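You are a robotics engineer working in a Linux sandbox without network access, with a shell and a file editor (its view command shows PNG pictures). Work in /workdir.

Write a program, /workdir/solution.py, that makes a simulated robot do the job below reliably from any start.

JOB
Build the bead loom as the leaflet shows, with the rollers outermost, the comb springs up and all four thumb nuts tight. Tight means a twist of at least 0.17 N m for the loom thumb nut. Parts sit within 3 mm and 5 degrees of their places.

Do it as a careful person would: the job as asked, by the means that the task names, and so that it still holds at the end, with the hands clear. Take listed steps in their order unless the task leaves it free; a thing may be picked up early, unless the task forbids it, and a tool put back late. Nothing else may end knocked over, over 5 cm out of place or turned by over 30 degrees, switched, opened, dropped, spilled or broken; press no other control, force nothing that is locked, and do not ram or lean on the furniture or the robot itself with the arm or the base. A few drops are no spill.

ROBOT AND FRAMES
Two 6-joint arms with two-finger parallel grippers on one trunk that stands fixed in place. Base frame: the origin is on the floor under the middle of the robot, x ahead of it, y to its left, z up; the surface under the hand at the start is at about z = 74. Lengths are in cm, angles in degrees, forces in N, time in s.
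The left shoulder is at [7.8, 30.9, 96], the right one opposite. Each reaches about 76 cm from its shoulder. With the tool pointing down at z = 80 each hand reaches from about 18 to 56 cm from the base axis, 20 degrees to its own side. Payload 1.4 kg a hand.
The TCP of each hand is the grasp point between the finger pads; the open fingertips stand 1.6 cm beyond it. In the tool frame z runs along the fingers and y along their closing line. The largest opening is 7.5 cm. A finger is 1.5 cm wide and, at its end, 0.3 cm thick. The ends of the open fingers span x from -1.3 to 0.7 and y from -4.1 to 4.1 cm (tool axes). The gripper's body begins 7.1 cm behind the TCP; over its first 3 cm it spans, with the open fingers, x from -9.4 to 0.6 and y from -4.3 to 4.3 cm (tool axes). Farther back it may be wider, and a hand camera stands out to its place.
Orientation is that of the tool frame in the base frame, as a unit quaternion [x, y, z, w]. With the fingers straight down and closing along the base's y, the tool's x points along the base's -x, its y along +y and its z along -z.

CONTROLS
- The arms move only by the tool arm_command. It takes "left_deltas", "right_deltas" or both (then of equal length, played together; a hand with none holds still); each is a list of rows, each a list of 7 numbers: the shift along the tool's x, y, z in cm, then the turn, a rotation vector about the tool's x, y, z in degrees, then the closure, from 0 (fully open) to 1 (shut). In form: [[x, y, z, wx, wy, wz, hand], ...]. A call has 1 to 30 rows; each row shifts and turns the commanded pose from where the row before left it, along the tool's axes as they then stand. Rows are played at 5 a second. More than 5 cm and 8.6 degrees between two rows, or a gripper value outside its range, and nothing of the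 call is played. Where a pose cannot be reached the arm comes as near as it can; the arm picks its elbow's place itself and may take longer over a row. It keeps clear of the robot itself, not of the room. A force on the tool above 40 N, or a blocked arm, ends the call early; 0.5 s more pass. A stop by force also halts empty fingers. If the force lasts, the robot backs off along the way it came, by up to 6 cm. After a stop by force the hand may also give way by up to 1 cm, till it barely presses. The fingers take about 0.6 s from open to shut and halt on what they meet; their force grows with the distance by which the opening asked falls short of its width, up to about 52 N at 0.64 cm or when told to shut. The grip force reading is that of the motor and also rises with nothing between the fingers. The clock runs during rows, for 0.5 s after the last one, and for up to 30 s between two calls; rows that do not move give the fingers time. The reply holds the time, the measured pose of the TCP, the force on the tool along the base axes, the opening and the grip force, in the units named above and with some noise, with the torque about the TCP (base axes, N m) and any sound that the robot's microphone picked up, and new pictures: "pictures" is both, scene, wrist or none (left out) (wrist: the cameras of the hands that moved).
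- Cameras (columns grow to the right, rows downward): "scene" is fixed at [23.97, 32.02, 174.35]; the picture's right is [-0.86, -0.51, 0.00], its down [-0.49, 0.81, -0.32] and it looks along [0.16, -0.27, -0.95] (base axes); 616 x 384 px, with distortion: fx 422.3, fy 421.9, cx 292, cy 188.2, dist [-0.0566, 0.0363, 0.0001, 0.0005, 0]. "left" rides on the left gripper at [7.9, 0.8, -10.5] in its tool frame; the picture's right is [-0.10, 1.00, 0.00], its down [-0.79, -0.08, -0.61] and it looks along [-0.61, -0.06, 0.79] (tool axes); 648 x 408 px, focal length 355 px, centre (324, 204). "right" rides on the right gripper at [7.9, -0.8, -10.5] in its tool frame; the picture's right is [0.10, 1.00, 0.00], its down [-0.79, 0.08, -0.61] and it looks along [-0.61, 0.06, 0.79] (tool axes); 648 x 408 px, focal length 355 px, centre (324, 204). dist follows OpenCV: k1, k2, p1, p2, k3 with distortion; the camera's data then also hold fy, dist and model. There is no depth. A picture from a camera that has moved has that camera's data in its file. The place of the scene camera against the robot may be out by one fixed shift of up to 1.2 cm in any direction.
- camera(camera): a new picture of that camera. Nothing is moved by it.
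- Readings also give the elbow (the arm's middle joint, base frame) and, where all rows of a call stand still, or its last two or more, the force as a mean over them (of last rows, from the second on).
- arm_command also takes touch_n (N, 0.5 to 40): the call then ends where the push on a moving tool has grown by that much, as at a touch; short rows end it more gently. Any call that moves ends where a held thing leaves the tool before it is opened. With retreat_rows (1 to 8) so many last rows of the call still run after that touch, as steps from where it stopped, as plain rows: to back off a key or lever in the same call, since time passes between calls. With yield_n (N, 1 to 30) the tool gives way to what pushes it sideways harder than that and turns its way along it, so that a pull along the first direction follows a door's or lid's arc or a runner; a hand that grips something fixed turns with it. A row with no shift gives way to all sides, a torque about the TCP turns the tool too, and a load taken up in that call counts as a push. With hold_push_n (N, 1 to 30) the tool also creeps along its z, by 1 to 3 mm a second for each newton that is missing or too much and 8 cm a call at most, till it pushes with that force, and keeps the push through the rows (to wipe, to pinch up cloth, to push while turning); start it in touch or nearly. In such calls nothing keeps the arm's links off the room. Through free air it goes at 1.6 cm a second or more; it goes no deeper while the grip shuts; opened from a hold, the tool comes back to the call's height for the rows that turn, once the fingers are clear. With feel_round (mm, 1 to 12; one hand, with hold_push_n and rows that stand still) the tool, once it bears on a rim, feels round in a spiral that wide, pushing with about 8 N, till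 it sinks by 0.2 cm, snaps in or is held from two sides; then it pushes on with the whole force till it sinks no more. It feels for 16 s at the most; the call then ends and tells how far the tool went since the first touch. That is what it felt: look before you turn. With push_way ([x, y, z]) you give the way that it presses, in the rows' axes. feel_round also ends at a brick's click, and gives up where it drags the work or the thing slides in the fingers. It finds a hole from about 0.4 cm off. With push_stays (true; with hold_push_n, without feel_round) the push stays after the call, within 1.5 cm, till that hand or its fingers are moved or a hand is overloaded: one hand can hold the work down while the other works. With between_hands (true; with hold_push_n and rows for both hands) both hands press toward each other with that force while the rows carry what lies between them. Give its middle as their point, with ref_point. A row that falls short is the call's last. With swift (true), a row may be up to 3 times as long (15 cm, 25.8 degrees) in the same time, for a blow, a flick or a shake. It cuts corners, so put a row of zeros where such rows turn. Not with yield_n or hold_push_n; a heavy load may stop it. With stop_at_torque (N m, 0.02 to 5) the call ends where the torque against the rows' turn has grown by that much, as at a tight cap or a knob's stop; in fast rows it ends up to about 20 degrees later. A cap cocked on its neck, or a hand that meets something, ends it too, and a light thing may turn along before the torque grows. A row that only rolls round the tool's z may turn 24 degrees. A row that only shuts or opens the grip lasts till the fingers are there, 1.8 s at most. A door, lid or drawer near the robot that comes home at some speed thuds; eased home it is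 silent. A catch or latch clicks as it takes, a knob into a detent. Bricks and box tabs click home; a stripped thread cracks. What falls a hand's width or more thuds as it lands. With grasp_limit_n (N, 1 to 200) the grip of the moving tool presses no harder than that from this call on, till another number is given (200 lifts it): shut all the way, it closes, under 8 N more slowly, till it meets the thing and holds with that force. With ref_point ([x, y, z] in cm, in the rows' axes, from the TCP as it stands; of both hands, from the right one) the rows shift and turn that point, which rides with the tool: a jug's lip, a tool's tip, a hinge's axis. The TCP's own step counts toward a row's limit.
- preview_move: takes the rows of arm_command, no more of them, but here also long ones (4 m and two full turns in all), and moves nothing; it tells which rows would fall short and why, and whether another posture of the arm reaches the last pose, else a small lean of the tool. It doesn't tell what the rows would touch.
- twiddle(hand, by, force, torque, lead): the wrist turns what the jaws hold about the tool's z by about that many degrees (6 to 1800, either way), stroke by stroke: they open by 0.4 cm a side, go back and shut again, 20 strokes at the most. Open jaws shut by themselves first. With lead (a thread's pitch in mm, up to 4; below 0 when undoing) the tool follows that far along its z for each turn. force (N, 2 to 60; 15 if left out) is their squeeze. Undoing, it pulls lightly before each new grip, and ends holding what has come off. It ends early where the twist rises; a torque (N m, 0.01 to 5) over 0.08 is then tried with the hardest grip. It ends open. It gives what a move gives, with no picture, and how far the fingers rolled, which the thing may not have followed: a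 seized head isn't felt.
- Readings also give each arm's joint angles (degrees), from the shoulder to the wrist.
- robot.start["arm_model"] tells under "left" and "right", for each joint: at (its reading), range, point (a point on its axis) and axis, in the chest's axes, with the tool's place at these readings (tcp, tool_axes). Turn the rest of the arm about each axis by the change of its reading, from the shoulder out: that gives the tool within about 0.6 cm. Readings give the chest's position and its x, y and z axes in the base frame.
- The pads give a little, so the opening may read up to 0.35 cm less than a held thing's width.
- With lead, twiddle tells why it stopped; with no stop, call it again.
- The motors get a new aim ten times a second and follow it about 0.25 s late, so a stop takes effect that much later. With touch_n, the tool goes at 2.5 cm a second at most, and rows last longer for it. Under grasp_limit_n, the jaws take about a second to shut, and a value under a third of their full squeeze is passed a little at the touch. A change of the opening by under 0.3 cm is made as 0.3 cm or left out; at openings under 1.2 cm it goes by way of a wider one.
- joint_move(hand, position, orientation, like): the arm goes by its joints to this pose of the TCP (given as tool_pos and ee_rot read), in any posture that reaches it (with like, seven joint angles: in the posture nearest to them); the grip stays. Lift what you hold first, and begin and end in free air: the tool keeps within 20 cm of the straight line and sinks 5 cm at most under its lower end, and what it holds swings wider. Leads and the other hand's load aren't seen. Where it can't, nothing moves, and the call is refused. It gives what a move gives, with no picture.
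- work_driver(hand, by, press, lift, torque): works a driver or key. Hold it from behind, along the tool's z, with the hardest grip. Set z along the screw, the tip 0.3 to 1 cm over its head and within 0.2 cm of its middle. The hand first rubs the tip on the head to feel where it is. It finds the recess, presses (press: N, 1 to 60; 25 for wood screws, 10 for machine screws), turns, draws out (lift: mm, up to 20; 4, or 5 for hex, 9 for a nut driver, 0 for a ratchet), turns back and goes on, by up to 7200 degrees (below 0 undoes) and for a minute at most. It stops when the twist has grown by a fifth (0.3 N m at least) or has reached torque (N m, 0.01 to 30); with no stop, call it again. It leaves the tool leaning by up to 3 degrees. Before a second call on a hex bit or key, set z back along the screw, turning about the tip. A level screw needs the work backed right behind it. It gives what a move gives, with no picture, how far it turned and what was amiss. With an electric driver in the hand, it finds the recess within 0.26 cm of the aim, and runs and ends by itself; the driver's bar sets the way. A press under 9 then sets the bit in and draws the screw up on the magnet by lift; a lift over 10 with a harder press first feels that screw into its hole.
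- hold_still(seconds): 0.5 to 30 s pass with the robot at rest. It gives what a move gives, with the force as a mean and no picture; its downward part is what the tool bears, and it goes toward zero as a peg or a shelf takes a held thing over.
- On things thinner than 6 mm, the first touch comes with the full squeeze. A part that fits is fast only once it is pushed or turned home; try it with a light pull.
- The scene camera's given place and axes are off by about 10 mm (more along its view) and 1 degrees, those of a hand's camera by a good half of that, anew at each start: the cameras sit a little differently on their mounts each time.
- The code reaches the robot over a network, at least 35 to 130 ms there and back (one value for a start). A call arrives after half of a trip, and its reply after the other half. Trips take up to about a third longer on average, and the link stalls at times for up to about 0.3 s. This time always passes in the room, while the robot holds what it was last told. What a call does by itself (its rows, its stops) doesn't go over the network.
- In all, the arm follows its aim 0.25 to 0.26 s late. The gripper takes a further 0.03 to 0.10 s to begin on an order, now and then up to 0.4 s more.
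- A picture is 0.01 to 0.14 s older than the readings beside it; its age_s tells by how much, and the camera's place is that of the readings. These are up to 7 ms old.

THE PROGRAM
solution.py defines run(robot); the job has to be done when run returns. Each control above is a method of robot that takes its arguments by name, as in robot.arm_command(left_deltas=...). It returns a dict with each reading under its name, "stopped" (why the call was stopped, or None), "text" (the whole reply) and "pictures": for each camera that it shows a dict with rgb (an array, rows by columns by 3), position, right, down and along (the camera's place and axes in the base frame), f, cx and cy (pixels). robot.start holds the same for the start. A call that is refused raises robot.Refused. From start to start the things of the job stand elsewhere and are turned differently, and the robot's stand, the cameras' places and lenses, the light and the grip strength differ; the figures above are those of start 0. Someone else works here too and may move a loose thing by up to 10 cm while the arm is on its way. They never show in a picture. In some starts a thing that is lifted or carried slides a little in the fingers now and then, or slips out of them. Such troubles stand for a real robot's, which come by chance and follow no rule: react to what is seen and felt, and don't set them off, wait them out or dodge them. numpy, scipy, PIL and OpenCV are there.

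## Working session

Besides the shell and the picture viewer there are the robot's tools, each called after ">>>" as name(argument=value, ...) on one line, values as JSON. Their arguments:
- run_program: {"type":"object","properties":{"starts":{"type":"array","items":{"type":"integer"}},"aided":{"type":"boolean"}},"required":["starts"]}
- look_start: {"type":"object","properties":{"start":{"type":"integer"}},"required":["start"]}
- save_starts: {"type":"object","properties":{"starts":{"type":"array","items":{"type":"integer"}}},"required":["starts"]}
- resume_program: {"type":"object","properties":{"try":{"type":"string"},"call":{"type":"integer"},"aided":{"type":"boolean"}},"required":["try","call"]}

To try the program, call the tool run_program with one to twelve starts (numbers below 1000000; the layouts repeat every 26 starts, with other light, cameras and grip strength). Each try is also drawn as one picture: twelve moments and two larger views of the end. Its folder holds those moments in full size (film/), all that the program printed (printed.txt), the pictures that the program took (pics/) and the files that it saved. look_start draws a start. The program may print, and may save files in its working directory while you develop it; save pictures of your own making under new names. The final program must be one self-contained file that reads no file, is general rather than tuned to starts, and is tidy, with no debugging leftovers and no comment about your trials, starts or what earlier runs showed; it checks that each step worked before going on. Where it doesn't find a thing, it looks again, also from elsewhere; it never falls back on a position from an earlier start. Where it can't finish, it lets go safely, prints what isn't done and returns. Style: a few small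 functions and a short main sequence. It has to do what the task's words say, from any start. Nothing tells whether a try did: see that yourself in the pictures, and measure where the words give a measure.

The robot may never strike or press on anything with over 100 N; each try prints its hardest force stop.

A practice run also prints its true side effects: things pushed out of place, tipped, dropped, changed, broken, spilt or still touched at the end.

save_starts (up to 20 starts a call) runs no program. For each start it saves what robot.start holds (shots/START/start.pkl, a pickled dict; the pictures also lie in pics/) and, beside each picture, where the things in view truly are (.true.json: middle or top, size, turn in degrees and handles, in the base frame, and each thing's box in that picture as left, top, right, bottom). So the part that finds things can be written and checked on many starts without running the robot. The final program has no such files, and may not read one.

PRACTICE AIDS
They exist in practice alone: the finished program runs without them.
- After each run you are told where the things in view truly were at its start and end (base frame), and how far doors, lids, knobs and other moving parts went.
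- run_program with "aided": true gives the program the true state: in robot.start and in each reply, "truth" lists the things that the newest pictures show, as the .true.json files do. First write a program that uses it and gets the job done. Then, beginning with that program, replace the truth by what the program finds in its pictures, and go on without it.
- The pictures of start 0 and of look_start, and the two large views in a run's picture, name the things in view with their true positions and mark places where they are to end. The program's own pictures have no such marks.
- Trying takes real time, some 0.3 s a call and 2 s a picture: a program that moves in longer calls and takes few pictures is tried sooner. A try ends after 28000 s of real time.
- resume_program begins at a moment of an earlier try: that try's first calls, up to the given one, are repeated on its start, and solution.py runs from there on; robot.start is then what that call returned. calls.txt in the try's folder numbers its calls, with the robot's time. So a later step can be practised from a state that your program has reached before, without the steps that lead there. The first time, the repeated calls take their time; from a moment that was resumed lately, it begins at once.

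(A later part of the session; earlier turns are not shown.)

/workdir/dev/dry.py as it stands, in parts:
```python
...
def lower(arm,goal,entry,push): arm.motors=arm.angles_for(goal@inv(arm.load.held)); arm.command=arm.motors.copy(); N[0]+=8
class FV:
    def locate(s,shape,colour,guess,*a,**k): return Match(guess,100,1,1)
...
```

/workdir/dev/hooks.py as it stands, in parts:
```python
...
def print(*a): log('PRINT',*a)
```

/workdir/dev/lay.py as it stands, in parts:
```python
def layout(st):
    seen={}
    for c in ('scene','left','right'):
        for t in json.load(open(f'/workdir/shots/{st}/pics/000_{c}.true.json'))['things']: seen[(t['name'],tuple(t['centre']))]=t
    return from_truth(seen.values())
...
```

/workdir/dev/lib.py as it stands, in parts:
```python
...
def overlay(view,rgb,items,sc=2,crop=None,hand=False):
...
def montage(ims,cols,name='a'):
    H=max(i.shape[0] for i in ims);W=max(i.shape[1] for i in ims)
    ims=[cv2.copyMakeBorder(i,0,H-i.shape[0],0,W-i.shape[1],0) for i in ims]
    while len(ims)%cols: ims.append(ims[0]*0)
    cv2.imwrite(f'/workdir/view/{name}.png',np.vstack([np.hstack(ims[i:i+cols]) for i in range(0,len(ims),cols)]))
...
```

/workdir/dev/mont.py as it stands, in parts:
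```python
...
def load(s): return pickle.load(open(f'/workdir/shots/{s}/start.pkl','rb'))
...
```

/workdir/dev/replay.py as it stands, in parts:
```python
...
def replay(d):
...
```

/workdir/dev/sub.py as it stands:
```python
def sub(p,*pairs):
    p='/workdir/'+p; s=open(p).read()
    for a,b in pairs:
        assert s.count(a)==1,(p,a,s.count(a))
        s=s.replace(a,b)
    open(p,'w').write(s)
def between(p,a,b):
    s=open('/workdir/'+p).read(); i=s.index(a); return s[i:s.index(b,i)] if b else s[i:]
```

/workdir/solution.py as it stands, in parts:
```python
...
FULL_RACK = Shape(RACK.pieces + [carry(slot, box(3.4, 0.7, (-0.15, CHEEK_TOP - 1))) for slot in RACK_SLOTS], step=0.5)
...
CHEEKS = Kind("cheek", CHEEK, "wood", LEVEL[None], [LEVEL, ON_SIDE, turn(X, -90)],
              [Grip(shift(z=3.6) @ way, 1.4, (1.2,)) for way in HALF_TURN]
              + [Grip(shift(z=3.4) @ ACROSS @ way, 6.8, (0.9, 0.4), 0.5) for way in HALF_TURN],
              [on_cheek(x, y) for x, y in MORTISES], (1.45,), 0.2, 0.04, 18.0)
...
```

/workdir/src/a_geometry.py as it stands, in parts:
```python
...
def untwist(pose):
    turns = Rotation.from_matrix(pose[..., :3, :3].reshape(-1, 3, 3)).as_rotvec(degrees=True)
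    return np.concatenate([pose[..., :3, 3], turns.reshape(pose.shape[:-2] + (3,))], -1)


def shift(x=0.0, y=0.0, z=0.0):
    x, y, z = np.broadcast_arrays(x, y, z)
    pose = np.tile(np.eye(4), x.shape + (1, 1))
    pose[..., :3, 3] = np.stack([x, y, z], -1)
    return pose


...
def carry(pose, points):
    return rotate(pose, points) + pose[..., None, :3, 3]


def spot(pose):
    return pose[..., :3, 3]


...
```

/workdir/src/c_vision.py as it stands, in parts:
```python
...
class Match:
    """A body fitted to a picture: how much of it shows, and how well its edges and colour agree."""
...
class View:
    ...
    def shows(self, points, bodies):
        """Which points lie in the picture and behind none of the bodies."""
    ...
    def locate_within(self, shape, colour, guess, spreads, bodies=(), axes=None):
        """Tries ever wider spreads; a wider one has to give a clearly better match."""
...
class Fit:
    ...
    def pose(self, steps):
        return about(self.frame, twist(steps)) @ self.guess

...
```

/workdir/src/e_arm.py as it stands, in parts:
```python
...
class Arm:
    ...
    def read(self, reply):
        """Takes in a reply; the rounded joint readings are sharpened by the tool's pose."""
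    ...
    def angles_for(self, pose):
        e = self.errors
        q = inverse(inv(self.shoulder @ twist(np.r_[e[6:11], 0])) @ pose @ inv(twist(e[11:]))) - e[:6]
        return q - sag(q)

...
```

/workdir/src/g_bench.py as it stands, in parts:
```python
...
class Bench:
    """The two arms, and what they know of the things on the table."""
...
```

```bash
cd /workdir && cat src/h_skills.py; cat dev/hooks.py dev/m6.py dev/dry.py dev/dryall.sh
```

```text
# ---------------------------------------------------------------- taking and putting

IN_HAND = [(0.04, 0.03, 0.04, 0.4, 0.3, 0.4), (0.2, 0.05, 0.2, 0.7, 0.7, 0.7), (0.3, 0.05, 0.3, 1, 4, 1), (1, 0.1, 1, 2, 18, 2)]
ON_LOOM = (0.08, 0.08, 0.5, 2.0, 2.0, 2.0)
AIMS = [(0, 0), (0.12, 0), (-0.12, 0), (0, 0), (0.22, 0), (-0.22, 0), (0, 0.08), (0, -0.08)]   # along the line of sight, and across


def locate_load(arm, view, spreads=IN_HAND):
    """Finds anew how the hand holds its part."""
    part = arm.load
    if arm.gap < part.width - 0.6:
        raise Trouble(f"the {part.kind.name} has slipped out")
    match = view.locate_within(part.kind.shape, part.kind.colour, arm.tool @ part.held, spreads, axes=arm.tool)
    if match.good:
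        part.held = inv(arm.tool) @ match.pose
    part.pose = arm.tool @ part.held


def take(bench, transfer):
    """Picks up the part, correcting the way down by what the hand's camera shows."""
    arm, part, kind = transfer.arm, transfer.part, transfer.part.kind
    hold, gap = inv(part.pose) @ transfer.pick, transfer.gap
    entry = carry(part.pose, kind.shape.core)[:, Z].max() + 0.15 - carry(transfer.pick, hand_points(gap))[:, Z].min()
    margin = min((gap - transfer.width) / 2, MARGIN)

    def sight():
        planned = part.pose
        if not bench.locate_part(arm.look(), part, *LYING).good:
            bench.forget(part)
            raise Trouble(f"the {kind.name} is not where it was")
        change = untwist(inv(planned) @ part.pose)
        if norm(change[:3]) > 1.5 or norm(change[3:]) > 10:
            raise Trouble(f"the {kind.name} lies otherwise than it seemed")
        return part.pose @ hold

    bench.use(arm)
    arm.set_gap(gap)
    arm.travel(raised(transfer.pick, HOVER), bench.bodies())
    arm.glide(raised(sight(), entry + 0.6), 0.5)
    pick = sight()
    arm.settle(raised(pick, entry), (0, 0, 1.6), margin / 3, 0.4, 6)
    if margin < 0.5:
        arm.sink(1.0)
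    arm.glide(pick, 0.4)
    arm.settle(pick, within=0.14, tries=4)
    if norm(spot(arm.tool) - spot(pick)) > 0.5:
        raise Trouble(f"the fingers do not get round the {kind.name}")
    arm.rest()
    arm.set_gap(0)
    if not -0.5 < arm.gap - transfer.width < 0.25:
        raise Trouble(f"the fingers missed the {kind.name}")
    held = inv(arm.tool) @ pick @ transfer.held
    arm.load, part.width, part.held = part, arm.gap, shift(y=-carry(held, kind.shape.centre)[0, Y]) @ held
    arm.glide(shift(z=2.5) @ arm.tool, 0.5)
    locate_load(arm, arm.look(), IN_HAND[1:])


def height_over(arm, goal):
    return (arm.tool @ arm.load.held)[Z, 3] - goal[Z, 3]


def foot_of(arm):
    """The lowest point of the load's middle line, in the tool's frame."""
    part = arm.load
    pose = arm.tool @ part.held
    return carry(inv(arm.tool), np.r_[spot(pose)[:2], carry(pose, part.kind.shape.corners)[:, Z].min()])[0]


def lower(arm, goal, entry, push, floor=-1.0):
    """From just above its entry, lowers the load till it is at the floor or goes no further under that push."""
    foot, force = foot_of(arm), 2
    arm.sink(height_over(arm, goal) - entry + 0.35)
    while force <= push and (height := height_over(arm, goal)) > floor + 0.15:
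        inside = height + FLEX * force < entry - 0.2
        if inside:
            arm.press(shift(z=max(height - 0.6, floor, -0.3)) @ goal @ inv(arm.load.held), force, foot)
        elif force < 10:
            arm.bear(force, foot)
        force += 6 if height_over(arm, goal) > height - 0.12 else 0


def insert(bench, arm, seat):
    """Brings the load down into its seat on the loom; where it sticks, it is lifted and aimed a little differently."""
    part, kind = arm.load, arm.load.kind

    def sight():
        view = arm.look()
        locate_load(arm, view)
        return kind.nearest_alike(bench.locate_loom(view, part.body) @ seat, part.pose)

    def enter(entry, floor):
        goal = sight()
        for along, across in AIMS:
            x, y = unit(spot(goal)[:2] - spot(arm.tool @ arm.mount)[:2])
            aim = shift(along * x - across * y, along * y + across * x, entry)
            for _ in range(4):
                if arm.settle(aim @ goal @ inv(part.held), foot_of(arm), kind.within, 0.4, 8) == 0:
                    break
                goal = sight()
            lower(arm, goal, entry, kind.push, floor)
            goal = sight()
            if height_over(arm, goal) < max(kind.drop, floor + 0.3):
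                return
            arm.sink(height_over(arm, goal) - entry - 0.55)
            goal = sight()
        raise Trouble(f"the {kind.name} does not go into its place")

    goal = bench.base @ seat
    for _ in range(3):
        arm.travel(shift(z=min(kind.entries[0] + 1.5, HOVER)) @ goal @ inv(part.held), bench.bodies())
        goal = sight()
        if norm(spot(goal)[:2] - spot(part.pose)[:2]) < 1.2:
            break
    arm.glide(shift(z=kind.entries[0] + 0.55) @ goal @ inv(part.held), 0.4)
    for entry, following in zip(kind.entries, [*kind.entries[1:], -1.4]):
        enter(entry, following + 0.4)


def let_go(arm):
    """Opens the fingers a little and draws the hand off."""
    part = arm.load
    arm.rest()
    arm.set_gap(approach_gap(part.width))
    part.pose, part.held, arm.load = arm.tool @ part.held, None, None
    arm.glide(raised(arm.tool, 3.0), 0.5)


def set_down(bench, arm, pose):
    """Sets the load down on a free top."""
    part = arm.load
    arm.travel(shift(z=2.0) @ pose @ inv(part.held), bench.bodies())
    locate_load(arm, arm.look())
    arm.glide(shift(z=0.8) @ pose @ inv(part.held), 0.4)
    arm.settle(pose @ inv(part.held), foot_of(arm), 0.2, 0.6, 4)
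    lower(arm, pose, 0.5, 2)
    let_go(arm)


def seat_error(bench, part, seat):
    """How far, as shift and turn, the part is from that seat, as seen from the side."""
    for yaw in (0, 40, -40, 70, -70):
        view = bench.view_from(bench.working, spot(bench.base @ part.kind.seats[seat]), yaw, 22, 0, 25)
        if view:
            goal = part.pose = bench.locate_loom(view) @ part.kind.seats[seat]
            if bench.locate_part(view, part, ON_LOOM).edges > 0.7 and (part.kind is not CHEEKS or part.proof > 0.05):
                return untwist(inv(goal) @ part.pose)
    bench.forget(part)
    raise Trouble(f"the {part.kind.name} is not in its place")


def put(bench, transfer):
    """Fits the held part in its seat, and checks by the camera that it stays there."""
    arm, part = transfer.arm, transfer.part
    insert(bench, arm, inv(bench.base) @ transfer.goal)
    let_go(arm)
    part.proof = 0.0
    error = seat_error(bench, part, transfer.seat)
    if norm(error[:3]) > 0.25 or norm(error[3:]) > 4:
        raise Trouble(f"the {part.kind.name} does not sit right")
    part.seat, part.pose = transfer.seat, bench.base @ part.kind.seats[transfer.seat]


def recover(bench):
    """After trouble: leaves the working hand empty and up, and finds again what has gone astray."""
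    arm = bench.working
    part = arm.load
    if part is None:
        arm.set_gap(approach_gap(arm.gap) if arm.closure == 1 else arm.gap)
    elif arm.gap < part.width - 0.6:
        part.pose, arm.load = arm.tool @ part.held, None
        bench.forget(part)
    arm.rise()
    arm.resync()
    bench.find_loom()
    if arm.load:
        set_down(bench, arm, plan_set_down(bench, arm))
        arm.rise()


def fit_all(bench, kind, fit=put):
    """Fits every part of a kind; whatever goes wrong is cleared up and planned anew."""
    troubled = False
    for _ in range(len(kind.seats) + 12):
        try:
            if troubled:
                recover(bench)
            troubled = False
            if not bench.free_seats(kind):
                return True
            if bench.lost_at is not None or not bench.loose(kind):
                bench.survey()
            transfer = plan_next(bench, kind)
            take(bench, transfer)
            if transfer.seat is None:
                set_down(bench, transfer.arm, transfer.goal)
                transfer.arm.rise()
            else:
                fit(bench, transfer)
                bench.troubles = 0
        except Trouble as trouble:
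            print(f"{kind.name}: {trouble}")
            troubled, bench.troubles = True, bench.troubles + 1
    return not bench.free_seats(kind)
# ---- dev hooks
import pickle,time,traceback,os
np.set_printoptions(precision=2,suppress=True,linewidth=200)
LOG=open('log.txt','w'); T0=time.time(); CALLS=[0]; SIM=[0]; VIEWS=[]
import builtins
def log(*a): builtins.print('[%d %.0fs]'%(CALLS[0],SIM[0]),*a,file=LOG,flush=True)
def fmt(T): return '%s'%untwist(T)
NAMES={id(v):k for k,v in list(globals().items()) if isinstance(v,Shape)}
class Spy:
    def __init__(s,r): s.r=r; s.start=r.start; s.Refused=r.Refused; s.truth=r.start.get('truth')
    def __getattr__(s,n):
        def f(**k):
            try: d=getattr(s.r,n)(**k)
            except s.r.Refused as e: CALLS[0]+=1; log('REFUSED',n,e); raise
            CALLS[0]+=1; SIM[0]=d.get('time',SIM[0]); s.truth=d.get('truth') or s.truth
            t=d['text']; extra=[l for l in t.split("\n") if not l.startswith(("time:","left_","right_","chest","picture","stops so"))and l.strip() and "joints allow a turn" not in l]
            if d.get('stopped') or (extra and n!='camera'): log('TEXT',n,d.get('stopped'),extra)
            return d
        return f
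_vinit=View.__init__
def vinit(s,picture,eye,hand,mat):
    _vinit(s,picture,eye,hand,mat); s.n=len(VIEWS); VIEWS.append(1)
    pickle.dump(dict(pic={k:(cv2.imencode('.png',v)[1] if k=='rgb' else v) for k,v in picture.items()},eye=eye,tool=hand[0][1],gap=2*abs((inv(hand[0][1])@hand[1][1])[1,3]),mat=mat),open('v%03d.pkl'%s.n,'wb'))
View.__init__=vinit
MATCHES=[]
_locate=View.locate
def locate(s,shape,colour,guess,spread,bodies=(),axes=None):
    m=_locate(s,shape,colour,guess,spread,bodies,axes); MATCHES.append((s.n,NAMES.get(id(shape),'FRAME'),guess,m.pose,m.seen,m.edges,m.colour,spread))
    if traceback.extract_stack()[-2].name!='find_on_patch': log('  v%d'%s.n,NAMES.get(id(shape),'FRAME'),'n%d e%.2f c%.2f'%(m.seen,m.edges,m.colour),'at',spot(m.pose),'d',spot(m.pose)-spot(guess),untwist(m.pose@inv(guess))[3:])
    return m
View.locate=locate
_fop=find_on_patch
def find_on_patch(view,shape,colour,pixels,*a,**k):
    m=_fop(view,shape,colour,pixels,*a,**k); log('  v%d patch'%view.n,NAMES.get(id(shape)),len(pixels),'n%d e%.2f c%.2f'%(m.seen,m.edges,m.colour),fmt(m.pose)); return m
_settle=Arm.settle
def settle(s,*a,**k):
    c=CALLS[0]; r=_settle(s,*a,**k); log('  settle in %d'%r,'miss',s.misses(a[0],*[(a[i+1] if len(a)>i+1 else k.get(n,d)) for i,(n,d) in enumerate([('point',(0,0,0)),('within',.05),('above',0)])])[0]); return r
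Arm.settle=settle
def snapshot(b):
    return dict(calls=CALLS[0],arms=[{k:v for k,v in vars(a).items() if k not in('robot','reply','load')} for a in b.arms],loads=[b.parts.index(a.load) if a.load else None for a in b.arms],
        fixed={k:v for k,v in vars(b).items() if k not in('arms','parts','working')},working=b.working and b.working.name,
        parts=[(KINDS.index(p.kind),{k:v for k,v in vars(p).items() if k!='kind'}) for p in b.parts])
def checkpoint(b,tag=''):
    pickle.dump(snapshot(b),open('state%04d.pkl'%CALLS[0],'wb')); pickle.dump(MATCHES,open('matches.pkl','wb')); log('CHECKPOINT',tag,'real %.0f cpu %.0f'%(time.time()-T0,time.process_time()))
def restore(robot,S):
    b=Bench(robot); vars(b).update(S['fixed']); b.parts=[Part(KINDS[k],**v) for k,v in S['parts']]; CALLS[0]=S['calls']
    for a,v,l in zip(b.arms,S['arms'],S['loads']): vars(a).update(v); a.load=None if l is None else b.parts[l]
    b.working={a.name:a for a in b.arms}.get(S['working']); return b
def show(b):
    log('base',fmt(b.base),'rack',b.rack is not None and fmt(b.rack),'tray',b.tray is not None and fmt(b.tray))
    for p in b.parts: log('   ',p.kind.name,p.seat,carry(p.pose,p.kind.shape.centre)[0],untwist(p.pose)[3:])
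PLAYS=[]
_play=Arm.play
def play(s,commands,closures=None,**o):
    c0,m0=s.command.copy(),s.motors.copy(); r=_play(s,commands,closures,**o); PLAYS.append((CALLS[0],s.name,c0,m0,np.array(commands),s.motors.copy(),s.reply['time'],s.reply[s.name+'_contact_force'],traceback.extract_stack()[-2].name,{k:v for k,v in s.reply.items() if k not in('pictures','text','truth')})); return r
Arm.play=play
def rep(arm,tag,goal=None,foot=np.eye(4)):
    r=arm.reply; log('  ',tag,'F',np.array(r[arm.name+'_contact_force']),'gap',arm.gap,'lag',arm.command-arm.motors,
      *(() if goal is None else ('off',spot(arm.tool@arm.load.held@foot)-spot(goal@foot),untwist(arm.tool@arm.load.held@inv(goal))[3:])))
def traced(name,before=None,after=None):
    f=globals()[name]
    def g(*a,**k):
        log(name.upper(),*(before(*a) if before else ()))
        try: r=f(*a,**k)
        except Trouble as t: log('TROUBLE in',name,t); raise
        if after: after(r,*a)
        return r
    globals()[name]=g
traced('plan_next',None,lambda t,b,k:log('  plan',k.name,t.arm.name,'seat',t.seat,'cost %.1f'%t.cost,'w',t.width,'pick',spot(t.pick),t.pick[:3,2],'put z',(t.goal@inv(t.part.pose)@t.pick)[:3,2]))
traced('take',None,lambda r,b,t:(rep(t.arm,'taken'),checkpoint(b,'taken')))
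traced('put',None,lambda r,b,t:checkpoint(b,'put'))
traced('lower',lambda arm,goal,*a:('off',spot(arm.tool@arm.load.held)-spot(goal),untwist(arm.tool@arm.load.held@inv(goal))[3:]))
for n in ('recover','set_down','let_go','plan_regrip'): traced(n)
_ho=height_over
def height_over(arm,goal):
    h=_ho(arm,goal)
    if height_over.last!=CALLS[0]: height_over.last=CALLS[0]; log('   ',PLAYS[-1][8],'h %.2f'%h,'xy',(spot(arm.tool@arm.load.held)-spot(goal))[:2],untwist(arm.tool@arm.load.held@inv(goal))[3:],'F',np.array(arm.reply[arm.name+'_contact_force']))
    return h
height_over.last=0
TROUBLES=[0,4]
_rec=recover
def recover(b):
    TROUBLES[0]+=1; checkpoint(b,'trouble')
    if TROUBLES[0]>=TROUBLES[1]: raise SystemError('too many troubles')
    return _rec(b)
def print(*a): log('PRINT',*a)
def main(robot):
    b=Bench(robot)
    for a in b.arms: a.resync()
    b.park(b.arms[1])
    for a in b.arms:
        b.calibrate(a); log(a.name,a.errors,untwist(a.mount))
    checkpoint(b); b.survey(); show(b); checkpoint(b)
    for kind in KINDS[:4]:
        if not fit_all(b,kind,put): break
    checkpoint(b)
# ideal arm + ideal vision: dry.py starts...
exec(open('/workdir/dev/lib.py').read()); exec(open('/workdir/dev/lay.py').read())
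N=[0]; V='-v' in sys.argv
def play(s,commands,closures=None,**o):
    N[0]+=1; c=np.array(commands)[-1]; assert np.isfinite(np.array(commands)).all(),'nan command'
    s.command=c.copy(); s.motors=s.aim if getattr(s,'aim',None) is not None else s.motors; s.aim=None
    if closures is not None: s.closure=float(closures); s.gap=max(OPEN*(1-s.closure),WIDTH[0] if s.closure==1 else 0)
Arm.play=play; Arm.angles=property(lambda s:s.motors); Arm.resync=lambda s:None
_follow=Arm.follow
def follow(s,path,**o):
    if len(path): s.aim=np.array(path)[-1].copy()
    return _follow(s,path,**o)
Arm.follow=follow
def pulse(s,ch): N[0]+=1; s.motors=s.motors+ch; s.command=s.motors.copy()
Arm.pulse=pulse
WIDTH=[0]
def lower(arm,goal,entry,push): arm.motors=arm.angles_for(goal@inv(arm.load.held)); arm.command=arm.motors.copy(); N[0]+=8
class FV:
    def locate(s,shape,colour,guess,*a,**k): return Match(guess,100,1,1)
Arm.look=lambda s:FV()
_take=take
import builtins
def print(*a,**k):
    if len(a)==1:
        OUT.append('[%s]'%a[0])
        if b.troubles>1: raise KeyError
    else: builtins.print(*a,**k)
_fa=fit_all
def fit_all(*a):
    try: return _fa(*a)
    except KeyError: return False
def take(b,t):
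    sk=norm(untwist(inv(t.pick@t.held)@t.part.pose)[3:]); OUT.append('skew%.0f'%sk if sk>1 else 'tight' if t.gap-t.width<1 and t.width<6 else ''); OUT.append('E' if t.width>6 else '')
    WIDTH[0]=t.width; OUT.append('%s%s%s(%.1f)'%(t.part.kind.name[:3].upper() if t.seat is None else '',t.arm.name[0],'' if t.seat is None else t.seat,t.cost)); return _take(b,t)
for st in map(int,[a for a in sys.argv[1:] if a!='-v']):
    r=Rob(); r.start=pickle.load(open('/workdir/shots/%d/start.pkl'%st,'rb')); b=Bench(r); b.base,b.parts=layout(st); b.base=b.room=b.base@HALF_TURN[int(b.base[X,X]<0)]; t0=time.time(); OUT=[]
    b.survey=lambda:None; b.working=b.arms[0]; N[0]=0
    cs=[p for p in b.parts if p.kind is CHEEKS]; d=spot(cs[0].pose)-spot(cs[1].pose); b.rack=shift(*np.mean([spot(p.pose) for p in cs],0)[:2],TABLE)@turn(Z,np.degrees(np.arctan2(d[1],d[0]))+90); b.tray=b.base@shift(-5,-31.75)
    for k in KINDS:
        OUT.append('|')
        for i in range(len(b.loose(k))):
            pass
        if len(b.loose(k))<len(k.seats): OUT.append('(%d known)'%len(b.loose(k)))
        seats=k.seats; k.seats=seats[:len(b.loose(k))]
        ok=fit_all(b,k,put); k.seats=seats
        if not ok: OUT.append('FAILED'); break
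    print(st,' '.join(o for o in OUT if o),'%.0fs'%(time.time()-t0),N[0],flush=True)
cd /workdir; (python3 dev/dry.py 0 1 2 3 4 5 6 7 8 9 10 11 12 > /tmp/a.txt 2>&1 &  python3 dev/dry.py 13 14 15 16 17 18 19 20 21 22 23 24 25 > /tmp/b.txt 2>&1; wait); cat /tmp/a.txt /tmp/b.txt | sed 's/(3 known)//; s/(0\.[0-9])//g' | cut -c1-260
```

```bash
cd /workdir && cat dev/lib.py dev/replay.py dev/lg.sh dev/sv.py dev/build.py dev/lay.py && python3 - <<'E'
exec(open('dev/sub.py').read())
sub('dev/dry.py',("def lower(arm,goal,entry,push): arm.motors=arm.angles_for(goal@inv(arm.load.held))","def lower(arm,goal,entry,push,floor=-1): arm.motors=arm.angles_for(shift(z=max(floor,0))@goal@inv(arm.load.held))"),
("    def locate(s,shape,colour,guess,*a,**k): return Match(guess,100,1,1)","    def locate(s,shape,colour,guess,*a,**k): return Match(guess,100,1,1,0.5)\n    def locate_within(s,shape,colour,guess,*a,**k): return Match(guess,100,1,1,0.9)"))
E
python3 dev/dry.py 0 4 2>&1 | tail -5 | cut -c1-300
```

```text
import glob,pickle,sys,os,json,time
for _f in sorted(glob.glob('/workdir/src/*.py')): exec(compile(open(_f).read(),_f,'exec'))
np.set_printoptions(precision=2,suppress=True,linewidth=200)
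def campose(pic):
    T=np.eye(4); T[:3]=np.c_[pic['right'],pic['down'],pic['along'],pic['position']]; return T
def overlay(view,rgb,items,sc=2,crop=None,hand=False):
    im=cv2.resize(rgb[:,:,::-1].copy(),None,fx=sc,fy=sc,interpolation=cv2.INTER_CUBIC)
    def dots(px,col):
        for u,v in px:
            if abs(u)<3000 and abs(v)<3000: cv2.circle(im,(int(((u+.5)*sc-.5)*16),int(((v+.5)*sc-.5)*16)),12,col,-1,cv2.LINE_AA,4)
    for i,(sh,T) in enumerate(items):
        idx,o=view.visible_edges(sh,T,[b for j,b in enumerate(items) if j!=i]); px=view.project(carry(T,sh.edges[idx,:3])); dots(px[o],(0,255,255)); dots(px[~o],(255,255,0))
    if hand:
        for sh,T in view.hand: dots(view.project(carry(T,sh.edges[:,:3])),(255,0,255))
    im=im[::-1,::-1].copy()
    if crop is not None: im=im[crop[1]*sc:crop[3]*sc,crop[0]*sc:crop[2]*sc]
    return im
def montage(ims,cols,name='a'):
    H=max(i.shape[0] for i in ims);W=max(i.shape[1] for i in ims)
    ims=[cv2.copyMakeBorder(i,0,H-i.shape[0],0,W-i.shape[1],0) for i in ims]
    while len(ims)%cols: ims.append(ims[0]*0)
    cv2.imwrite(f'/workdir/view/{name}.png',np.vstack([np.hstack(ims[i:i+cols]) for i in range(0,len(ims),cols)]))
def loadview(d,n):
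    v=pickle.load(open(f'{d}/v{n:03d}.pkl','rb')); pic=dict(v['pic']); pic['rgb']=cv2.imdecode(pic['rgb'],1)
    return View(pic,v['eye'],hand_bodies(v['tool'],v['gap']),v['mat']),pic['rgb']
def shown(d,n,sc=2,crop=None,plain=False,hand=False):
    view,rgb=loadview(d,n); M=pickle.load(open(d+'/matches.pkl','rb'))
    items=[(globals().get(m[1],BASE),m[3]) for m in M if m[0]==n]
    return overlay(view,rgb,[] if plain else items[-4:],sc,crop,hand)
# replays calibration and survey on the pictures of a run; compares with the truth
exec(open('/workdir/dev/lib.py').read())
import re
NAME={'loom cheek':CHEEKS,'warp roller':ROLLERS,'comb bar':COMBS,'saddle cap':CAPS,'loom thumb nut':NUTS}
def truth(s):
    T={}
    for f in glob.glob(f'/workdir/shots/{s%26}/pics/*.true.json'):
        d=json.load(open(f))
        for t in (d if isinstance(d,list) else d.get('things',d)): T[tuple(t['centre'])]=t
    return list(T.values())
def replay(d):
    s=int(d.split('start')[-1]); P=pickle.load(open(d+'/plays.pkl','rb')); L=open(d+'/log.txt').read()
    end=int(re.findall(r'\[(\d+) \d+s\] PLAN_NEXT',L)[0]); rests=[p for p in P if p[8]=='rest' and p[0]<=end]
    class R: start=pickle.load(open(f'/workdir/shots/{s%26}/start.pkl','rb'))
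    b=Bench(R); Q={a.name:[(n,p) for n,p in enumerate(rests) if p[1]==a.name] for a in b.arms}
    ncal={a.name:int(re.findall(r'\[(\d+) \d+s\] '+a.name,L)[0]) for a in b.arms}
    def look(a):
        n,p=Q[a.name].pop(0); a.motors,a.command=p[5],p[4][-1]; v=pickle.load(open(f'{d}/v{n:03d}.pkl','rb')); pic=dict(v['pic']); pic['rgb']=cv2.imdecode(pic['rgb'],1); a.gap=v['gap']
        view=View(pic,a.tool@a.mount,hand_bodies(a.tool,a.gap),a.mat); a.mat=view.mat; view.n=n; view.rgb=pic['rgb']; return view
    Arm.look=look; Arm.set_gap=lambda a,g,**k:setattr(a,'gap',g)
    Bench.view_from=lambda b,a,*x,**k: a.look() if Q[a.name] and Q[a.name][0][1][0]<=ncal[a.name] else None
    for a in b.arms:
        b.calibrate(a); Q[a.name]=[q for q in Q[a.name] if q[1][0]>ncal[a.name]]; print(a.name,a.errors)
    b.views=[]
    for n,a in sorted((q[0],i) for i,a in enumerate(b.arms) for q in Q[a.name]):
        v=b.arms[a].look(); b.views.append(v); b.note_parts(v,.85); b.note_holders(v)
    T=truth(s); tb=[t for t in T if t['name']=='loom base'][0]; G=shift(*tb['centre'][:2],74)@turn(Z,tb['yaw']+90)@inv(b.base)
    print('start',s,'missing',[k.name for k in b.missing()],'rack',b.rack is not None and untwist(b.rack)[2:5],'tray',b.tray is not None and untwist(b.tray)[2:5])
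    for k in KINDS:
        C=np.array([t['centre'] for t in T if NAME.get(t['name'].rstrip(' 0123456789')) is k]).reshape(-1,3); out=[]
        for p in b.parts:
            if p.kind is k and len(C):
                e=carry(G@p.pose,k.shape.centre)[0]-C; e=e[norm(e,axis=1).argmin()]
                if norm(e)<3: out.append(str(e.round(1))+('%.2f'%p.proof if k is CHEEKS and hasattr(p,'proof') else ''))
        print('  ',k.name,*out)
    return b
if __name__=='__main__':
    for d in sorted(glob.glob('/workdir/runs/%s*'%sys.argv[1])): replay(d)
# lg.sh run from to [filter]
awk -v a=$2 -v b=$3 '{n=substr($1,2)+0; if(n>=a&&n<=b)print}' /workdir/runs/$1/log.txt | grep -v "stops so far: [0-9]*'\]" | grep -E "${4:-.}" | sed -E 's/ +/ /g; s/\[ /[/g; s/ \]/]/g; s/^\[([0-9]+) [0-9]+s\]/\1/; s/([ [-])0\./\1./g' | cut -c1-${W:-150}
# sv.py run sc cols crop|- n[p][h]...
exec(open('/workdir/dev/lib.py').read())
d=glob.glob('/workdir/runs/'+sys.argv[1]+'*')[0]; sc=int(sys.argv[2]); crop=None if sys.argv[4]=='-' else list(map(int,sys.argv[4].split(',')))
montage([shown(d,int(a.strip('ph')),sc,crop,'p' in a,'h' in a) for a in sys.argv[5:]],int(sys.argv[3]))
# usage: build.py main.py [state.pkl]  -> solution.py with dev hooks
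import sys,glob,base64
s=''.join(open(f).read() for f in sorted(glob.glob('/workdir/src/*.py')))
if len(sys.argv)>1:
    s+='\n'+open('/workdir/dev/hooks.py').read()
    s+='\nSTATE=%s\n'%('pickle.loads(__import__("base64").b64decode(%r))'%base64.b64encode(open(sys.argv[2],'rb').read()) if len(sys.argv)>2 else None)
    s+=open(sys.argv[1]).read()
    s+='''
def run(robot):
    try: main(Spy(robot))
    except Exception: log(traceback.format_exc())
    pickle.dump(PLAYS,open('plays.pkl','wb')); pickle.dump(MATCHES,open('matches.pkl','wb')); log('END real %.0f cpu %.0f'%(time.time()-T0,time.process_time()))
'''
open('/workdir/solution.py','w').write(s.rstrip()+'\n'); compile(s,'solution.py','exec')

if len(sys.argv)>1:
    import subprocess; r=subprocess.run('mkdir -p /tmp/smoke && cd /tmp/smoke && python3 -c "import runpy; runpy.run_path(\'/workdir/solution.py\')[\'log\'](1)"; python3 -m pyflakes /workdir/solution.py 2>/dev/null | grep undefined',shell=True)
def layout(st):
    seen={}
    for c in ('scene','left','right'):
        for t in json.load(open(f'/workdir/shots/{st}/pics/000_{c}.true.json'))['things']: seen[(t['name'],tuple(t['centre']))]=t
    return from_truth(seen.values())
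def from_truth(T):
    parts=[];B=None
    for t in T:
        n=t['name'];P=shift(*t['centre'])@turn(Z,t['yaw'])
        if n=='loom base': B=P@turn(Z,90)@shift(z=-1.1)
        if n=='loom cheek': parts.append(Part(CHEEKS,P@shift(z=-2.55)))
        if n=='saddle cap': parts.append(Part(CAPS,P@shift(z=-.1)))
        if n=='warp roller': parts.append(Part(ROLLERS,P@turn(X,90)))
        if n=='comb bar': parts.append(Part(COMBS,P@turn(Z,90)@shift(z=-.55)))
        if n=='loom thumb nut': parts.append(Part(NUTS,P))
    return B,parts
class Rob: pass
def arms(st=0):
    r=Rob(); r.start=pickle.load(open(f'/workdir/shots/{st}/start.pkl','rb')); return [Arm(r,n) for n in ('left','right')]
0 | l1(0.0) l3(0.0) E l0(2.3) E l2(1.1) | l1(2.0) r0(0.1) | r0(0.3) COMr(2.5) l1(0.0) | l1(3.5) r0(1.4) skew20 l3(3.8) r2(1.4) | (3 known) THUr(2.5) l1(0.0) r0(1.2) r2(0.0) 19s 411
4 | l1(0.2) l3(0.0) E l0(3.7) l2(1.4) | r0(0.2) r1(3.8) | COMr(2.8) l1(0.1) r0(0.3) | l1(2.7) E r0(4.0) E l3(4.3) E r2(5.0) | (3 known) r0(1.7) r2(0.2) THUr(5.2) l1(0.8) 14s 415
```

```bash
cd /workdir && (time python3 dev/replay.py 017) 2>&1 | tail -60 | cut -c1-200
```

```text
left [ 4.36  0.12 -0.47  0.25 -1.18 -4.29 -1.55 -1.77 -0.17  0.18 -0.65 -0.06  0.   -0.02 -0.1  -0.12  0.02]
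right [ 3.37 -0.3  -0.26 -2.94  0.57 -2.07  1.16 -1.59  0.26 -0.13 -0.12 -0.03 -0.01  0.01  0.03 -0.08  0.02]
start 0 missing [] rack [74.    0.01 -0.01] tray [74.    0.   -0.01]
   cheek [ 0.1 -0.   0. ]0.08 [ 0.1 -0.1  0. ]0.08 [0.2 0.1 0. ]0.08 [ 0.1 -0.   0. ]0.11
   roller [ 0.  -0.1  0. ] [-0.  -0.1  0.1]
   comb bar [-0.  -0.1  0. ] [-0.1 -0.3  0. ]
   cap [-0.1 -0.1 -0. ] [ 0.1 -0.1 -0. ] [-0.  -0.2 -0. ] [-0.2 -0.2 -0. ]
   thumb nut [ 0.2 -0.2 -0. ] [ 0.1  0.  -0. ] [-0.  -0.3 -0. ]
left [ 0.29 -0.78  0.23  3.49  0.58 -0.23  1.67 -2.38 -0.25 -0.28  0.06 -0.02 -0.02  0.05 -0.08  0.02  0.02]
right [-0.97 -0.87  0.03 -4.66  2.66 -1.11 -1.51 -2.47  0.4  -0.82  0.12 -0.   -0.03  0.05  0.03 -0.02  0.03]
start 16 missing ['cheek'] rack False tray [74. -0.  0.]
   cheek
   roller [-0.  -0.1  0.1] [-0.  -0.1  0.1]
   comb bar [-0.  -0.4 -0. ] [-0.1 -0.4 -0. ]
   cap [ 0.1 -0.  -0. ] [ 0.2 -0.1  0. ] [-0.4 -0.6 -0. ] [ 0. -0. -0.]
   thumb nut [ 0.1 -0.1 -0. ] [ 0.3 -0.2 -0. ] [ 0.3 -0.1 -0. ]
left [ 1.43 -0.5   0.11  3.04  2.25 -1.73  0.01 -3.82 -0.2   0.02 -0.11 -0.09  0.   -0.02 -0.11 -0.12  0.01]
right [ 2.2   0.52 -1.87  5.44 -3.27  1.99  1.59 -3.12  0.04 -0.17  0.25 -0.05  0.06  0.23 -0.03 -0.28 -0.08]
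start 19 missing [] rack [74.07  0.01  0.01] tray [74.   -0.01 -0.  ]
   cheek [-0.1  0.1  0.1]0.16 [-0.2  0.1  0.1]0.08 [-0.   0.2  0.1]0.24 [0.  0.1 0. ]0.27
   roller [ 0.  -0.3  0.1] [-0.6 -1.3  0.8]
   comb bar [ 0.   0.2 -0. ] [-0.1 -0.5 -0. ]
   cap [-0.1 -0.2 -0. ] [-0.3 -0.4  0. ] [-0.5 -0.8 -0. ] [-0.2 -0.3 -0. ]
   thumb nut [ 0.2 -0.2 -0. ] [ 0.3 -0.2 -0. ] [-0.5 -0.6  0.5]
left [-0.66  0.12  1.32  0.34 -0.38  0.97  0.71 -0.56  0.03 -0.01 -1.35 -0.09 -0.01  0.   -0.07 -0.14  0.  ]
right [-0.63 -0.33 -0.59  1.63 -0.05 -1.24 -0.3  -0.9  -0.35 -0.25 -0.29 -0.1   0.02 -0.03  0.04 -0.14 -0.01]
start 4 missing [] rack [74.07  0.03 -0.  ] tray [74.    0.01  0.01]
   cheek [-0.1  0.1  0. ]0.33 [-0.   0.1  0.1]0.20 [-0.1  0.   0.1]0.04 [-0.1  0.1  0.1]0.21
   roller [-0.  -0.1  0. ] [-0.  -0.1  0. ]
   comb bar [-0.1 -0.1  0. ] [-0.  -0.2 -0.1]
   cap [-0.1 -0.1 -0. ] [-0.1 -0.  -0. ] [-0.2 -0.2 -0. ] [-0.   0.1 -0. ]
   thumb nut [ 0.1 -0.1 -0. ] [ 0.1 -0.1 -0. ] [-0.  -0.1 -0. ]

real	1m20.577s
user	2m6.075s
sys	0m2.318s
```

```bash
cd /workdir && cat > /tmp/t.py <<'E'
exec(open('/workdir/dev/replay.py').read().split("if __name__")[0])
_fh=Bench.find_holder
def fh(b,view,shape,colour,side):
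    r=_fh(b,view,shape,colour,side)
    if side==1: print('v',view.n,'rack',r is not None and untwist(r))
    return r
Bench.find_holder=fh
_lp=Bench.locate_part
def lp(b,view,part,*s):
    m=_lp(b,view,part,*s); print('   n%d e%.2f c%.2f cl%.2f'%(m.seen,m.edges,m.colour,m.closeness),spot(m.pose),'%.2f'%part.proof); b.last=view; ITEMS.append(part.body); return m
ITEMS=[]
Bench.locate_part=lp
b=replay(glob.glob('/workdir/runs/017*16')[0])
if ITEMS: montage([overlay(b.last,b.last.rgb,ITEMS[-4:],2)],1)
print([v.n for v in b.views])
E
python3 /tmp/t.py 2>&1 | cut -c1-160
```

```text
left [ 0.26 -0.78  0.24  3.49  0.58 -0.23  1.68 -2.36 -0.25 -0.28  0.06 -0.02 -0.02  0.05 -0.08  0.02  0.02]
right [-1.   -0.87  0.03 -4.66  2.66 -1.11 -1.53 -2.44  0.4  -0.82  0.12 -0.   -0.03  0.05  0.03 -0.01  0.03]
v 23 rack False
v 24 rack False
v 25 rack False
v 26 rack False
v 27 rack False
v 28 rack False
v 29 rack False
start 16 missing ['cheek'] rack False tray [74. -0.  0.]
   cheek
   roller [-0.  -0.1  0.1] [-0.1 -0.1  0.1]
   comb bar [-0.  -0.4 -0.1] [-0.1 -0.4 -0. ]
   cap [ 0.1 -0.   0. ] [ 0.2 -0.1  0. ] [-0.4 -0.6 -0. ] [ 0. -0. -0.]
   thumb nut [ 0.1 -0.1 -0. ] [ 0.3 -0.2 -0. ] [ 0.3 -0.1 -0. ]
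[23, 24, 25, 26, 27, 28, 29]
```

```bash
cd /workdir && cat > /tmp/t.py <<'E'
exec(open('/workdir/dev/replay.py').read().split("if __name__")[0])
_f=find_on_patch; IMS=[]
def find_on_patch(view,shape,colour,pixels,*a,**k):
    m=_f(view,shape,colour,pixels,*a,**k)
    if shape is FULL_RACK:
        print(view.n,len(pixels),'n%d e%.2f c%.2f cl%.2f'%(m.seen,m.edges,m.colour,m.closeness),untwist(m.pose),view.shows(carry(m.pose, shape.core), []).mean()); IMS.append(overlay(view,view.rgb,[(shape,m.pose)],1))
    return m
b=replay(glob.glob('/workdir/runs/017*16')[0])
if not IMS: IMS=[overlay(v,v.rgb,[],1) for v in b.views[-4:]]
montage(IMS,2)
E
python3 /tmp/t.py 2>&1 | cut -c1-160 | head -8
```

```text
left [ 0.26 -0.78  0.24  3.49  0.58 -0.23  1.68 -2.36 -0.25 -0.28  0.06 -0.02 -0.02  0.05 -0.08  0.02  0.02]
right [-1.   -0.87  0.03 -4.66  2.66 -1.11 -1.53 -2.44  0.4  -0.82  0.12 -0.   -0.03  0.05  0.03 -0.01  0.03]
25 2296 n124 e0.84 c0.89 cl0.73 [ 39.3   38.7   74.    -0.01  -0.   -89.59] 0.55
26 5898 n162 e0.73 c0.99 cl0.57 [ 33.85  38.97  74.     0.01   0.02 -89.75] 0.7333333333333333
27 3609 n99 e0.71 c0.95 cl0.55 [ 39.37  39.07  74.    -0.     0.   -89.46] 0.4583333333333333
start 16 missing ['cheek'] rack False tray [74. -0.  0.]
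   cheek
   roller [-0.  -0.1  0.1] [-0.1 -0.1  0.1]
```

View /workdir/view/a.png

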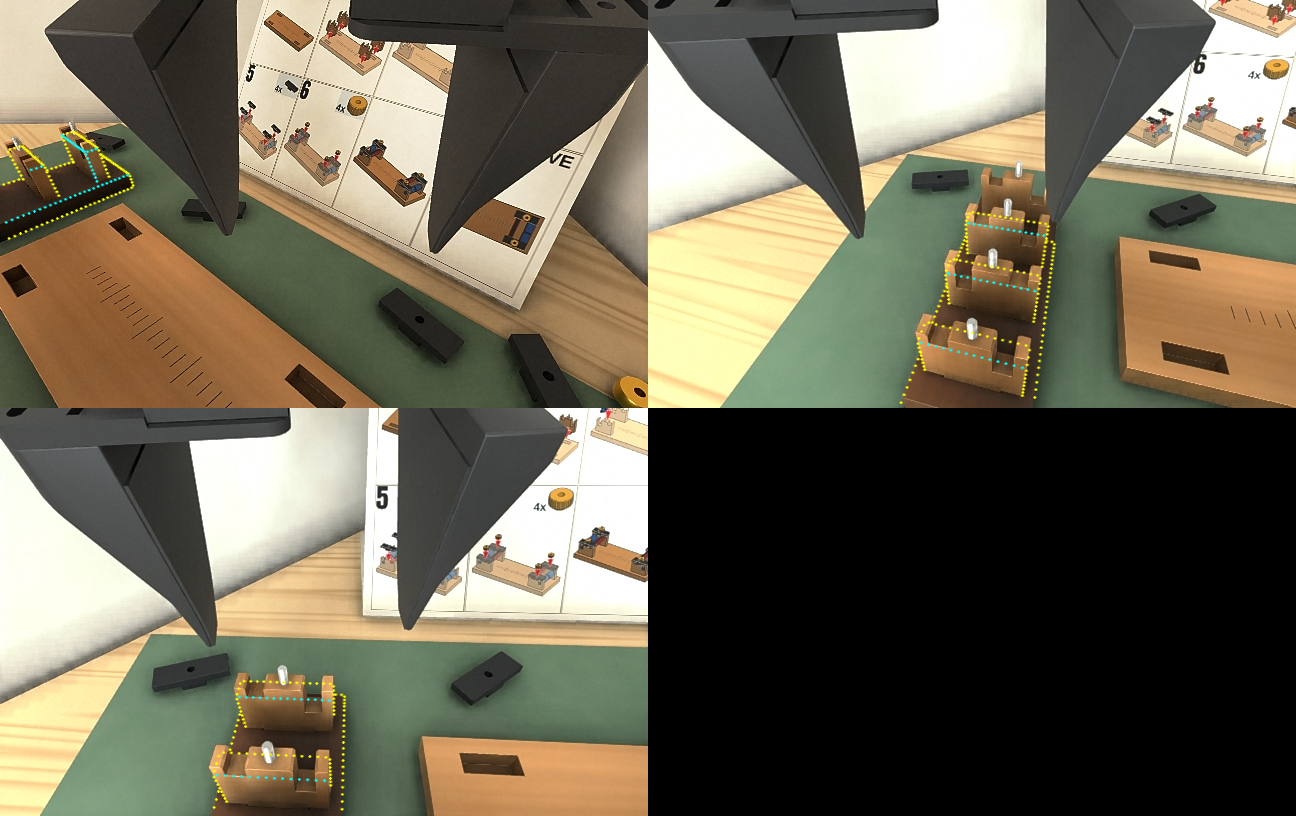

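```bash
cd /workdir && cat > /tmp/t.py <<'E'
exec(open('/workdir/dev/lib.py').read()); exec(open('/workdir/dev/lay.py').read())
for st in range(26):
    B,P=layout(st); cs=sorted([p for p in P if p.kind is CHEEKS],key=lambda p:p.pose[0,3])
    print(st,[int(round(untwist(p.pose)[5])) for p in cs],spot(B)[:2],int(untwist(B)[5]),end=' | ' if st%2==0 else '\n')
E
python3 /tmp/t.py
```

```text
0 [-69, 111, -69, -69] [47.3  7.1] 0 | 1 [-111, 69, -111, -111] [43.8  3.5] 0
2 [-112, 68, -112, -112] [40.2  0. ] 0 | 3 [-84, 96, -84, -84] [36.7 10.6] 0
4 [-93, 87, -93, -93] [50.8  3.5] 0 | 5 [-104, 76, -104, -104] [36.7 10.6] 0
6 [-99, 81, -99, -99] [43.8  3.5] 0 | 7 [-88, 92, -88, -88] [43.8  3.5] 0
8 [-67, 113, -67, -67] [36.7  3.5] 0 | 9 [-94, 86, -94, -94] [47.3  7.1] 0
10 [-91, 89, -91, -91] [47.3 14.2] 0 | 11 [-86, 94, -86, -86] [47.3  7.1] 0
12 [-106, 74, -106, -106] [43.8  3.5] 0 | 13 [-124, 56, -124, -124] [43.8 10.6] 0
14 [-89, 91, -89, -89] [47.3  7.1] 0 | 15 [-101, 79, -101, -101] [43.8 10.6] 0
16 [-90, 90, -90, -90] [40.2 14.1] 0 | 17 [-95, 85, -95, -95] [43.8 17.7] 0
18 [-94, 86, -94, -94] [47.3  7.1] 0 | 19 [-86, 94, -86, -86] [47.3 14.2] 0
20 [-79, 101, -79, -79] [40.2  7.1] 0 | 21 [-62, 118, -62, -62] [40.2  7.1] 0
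22 [-73, 107, -73, -73] [47.3  7.1] 0 | 23 [-91, 89, -91, -91] [47.3  7.1] 0
24 [-88, 92, -88, -88] [47.3  0. ] 0 | 25 [-103, 77, -103, -103] [47.3 14.2] 0
```

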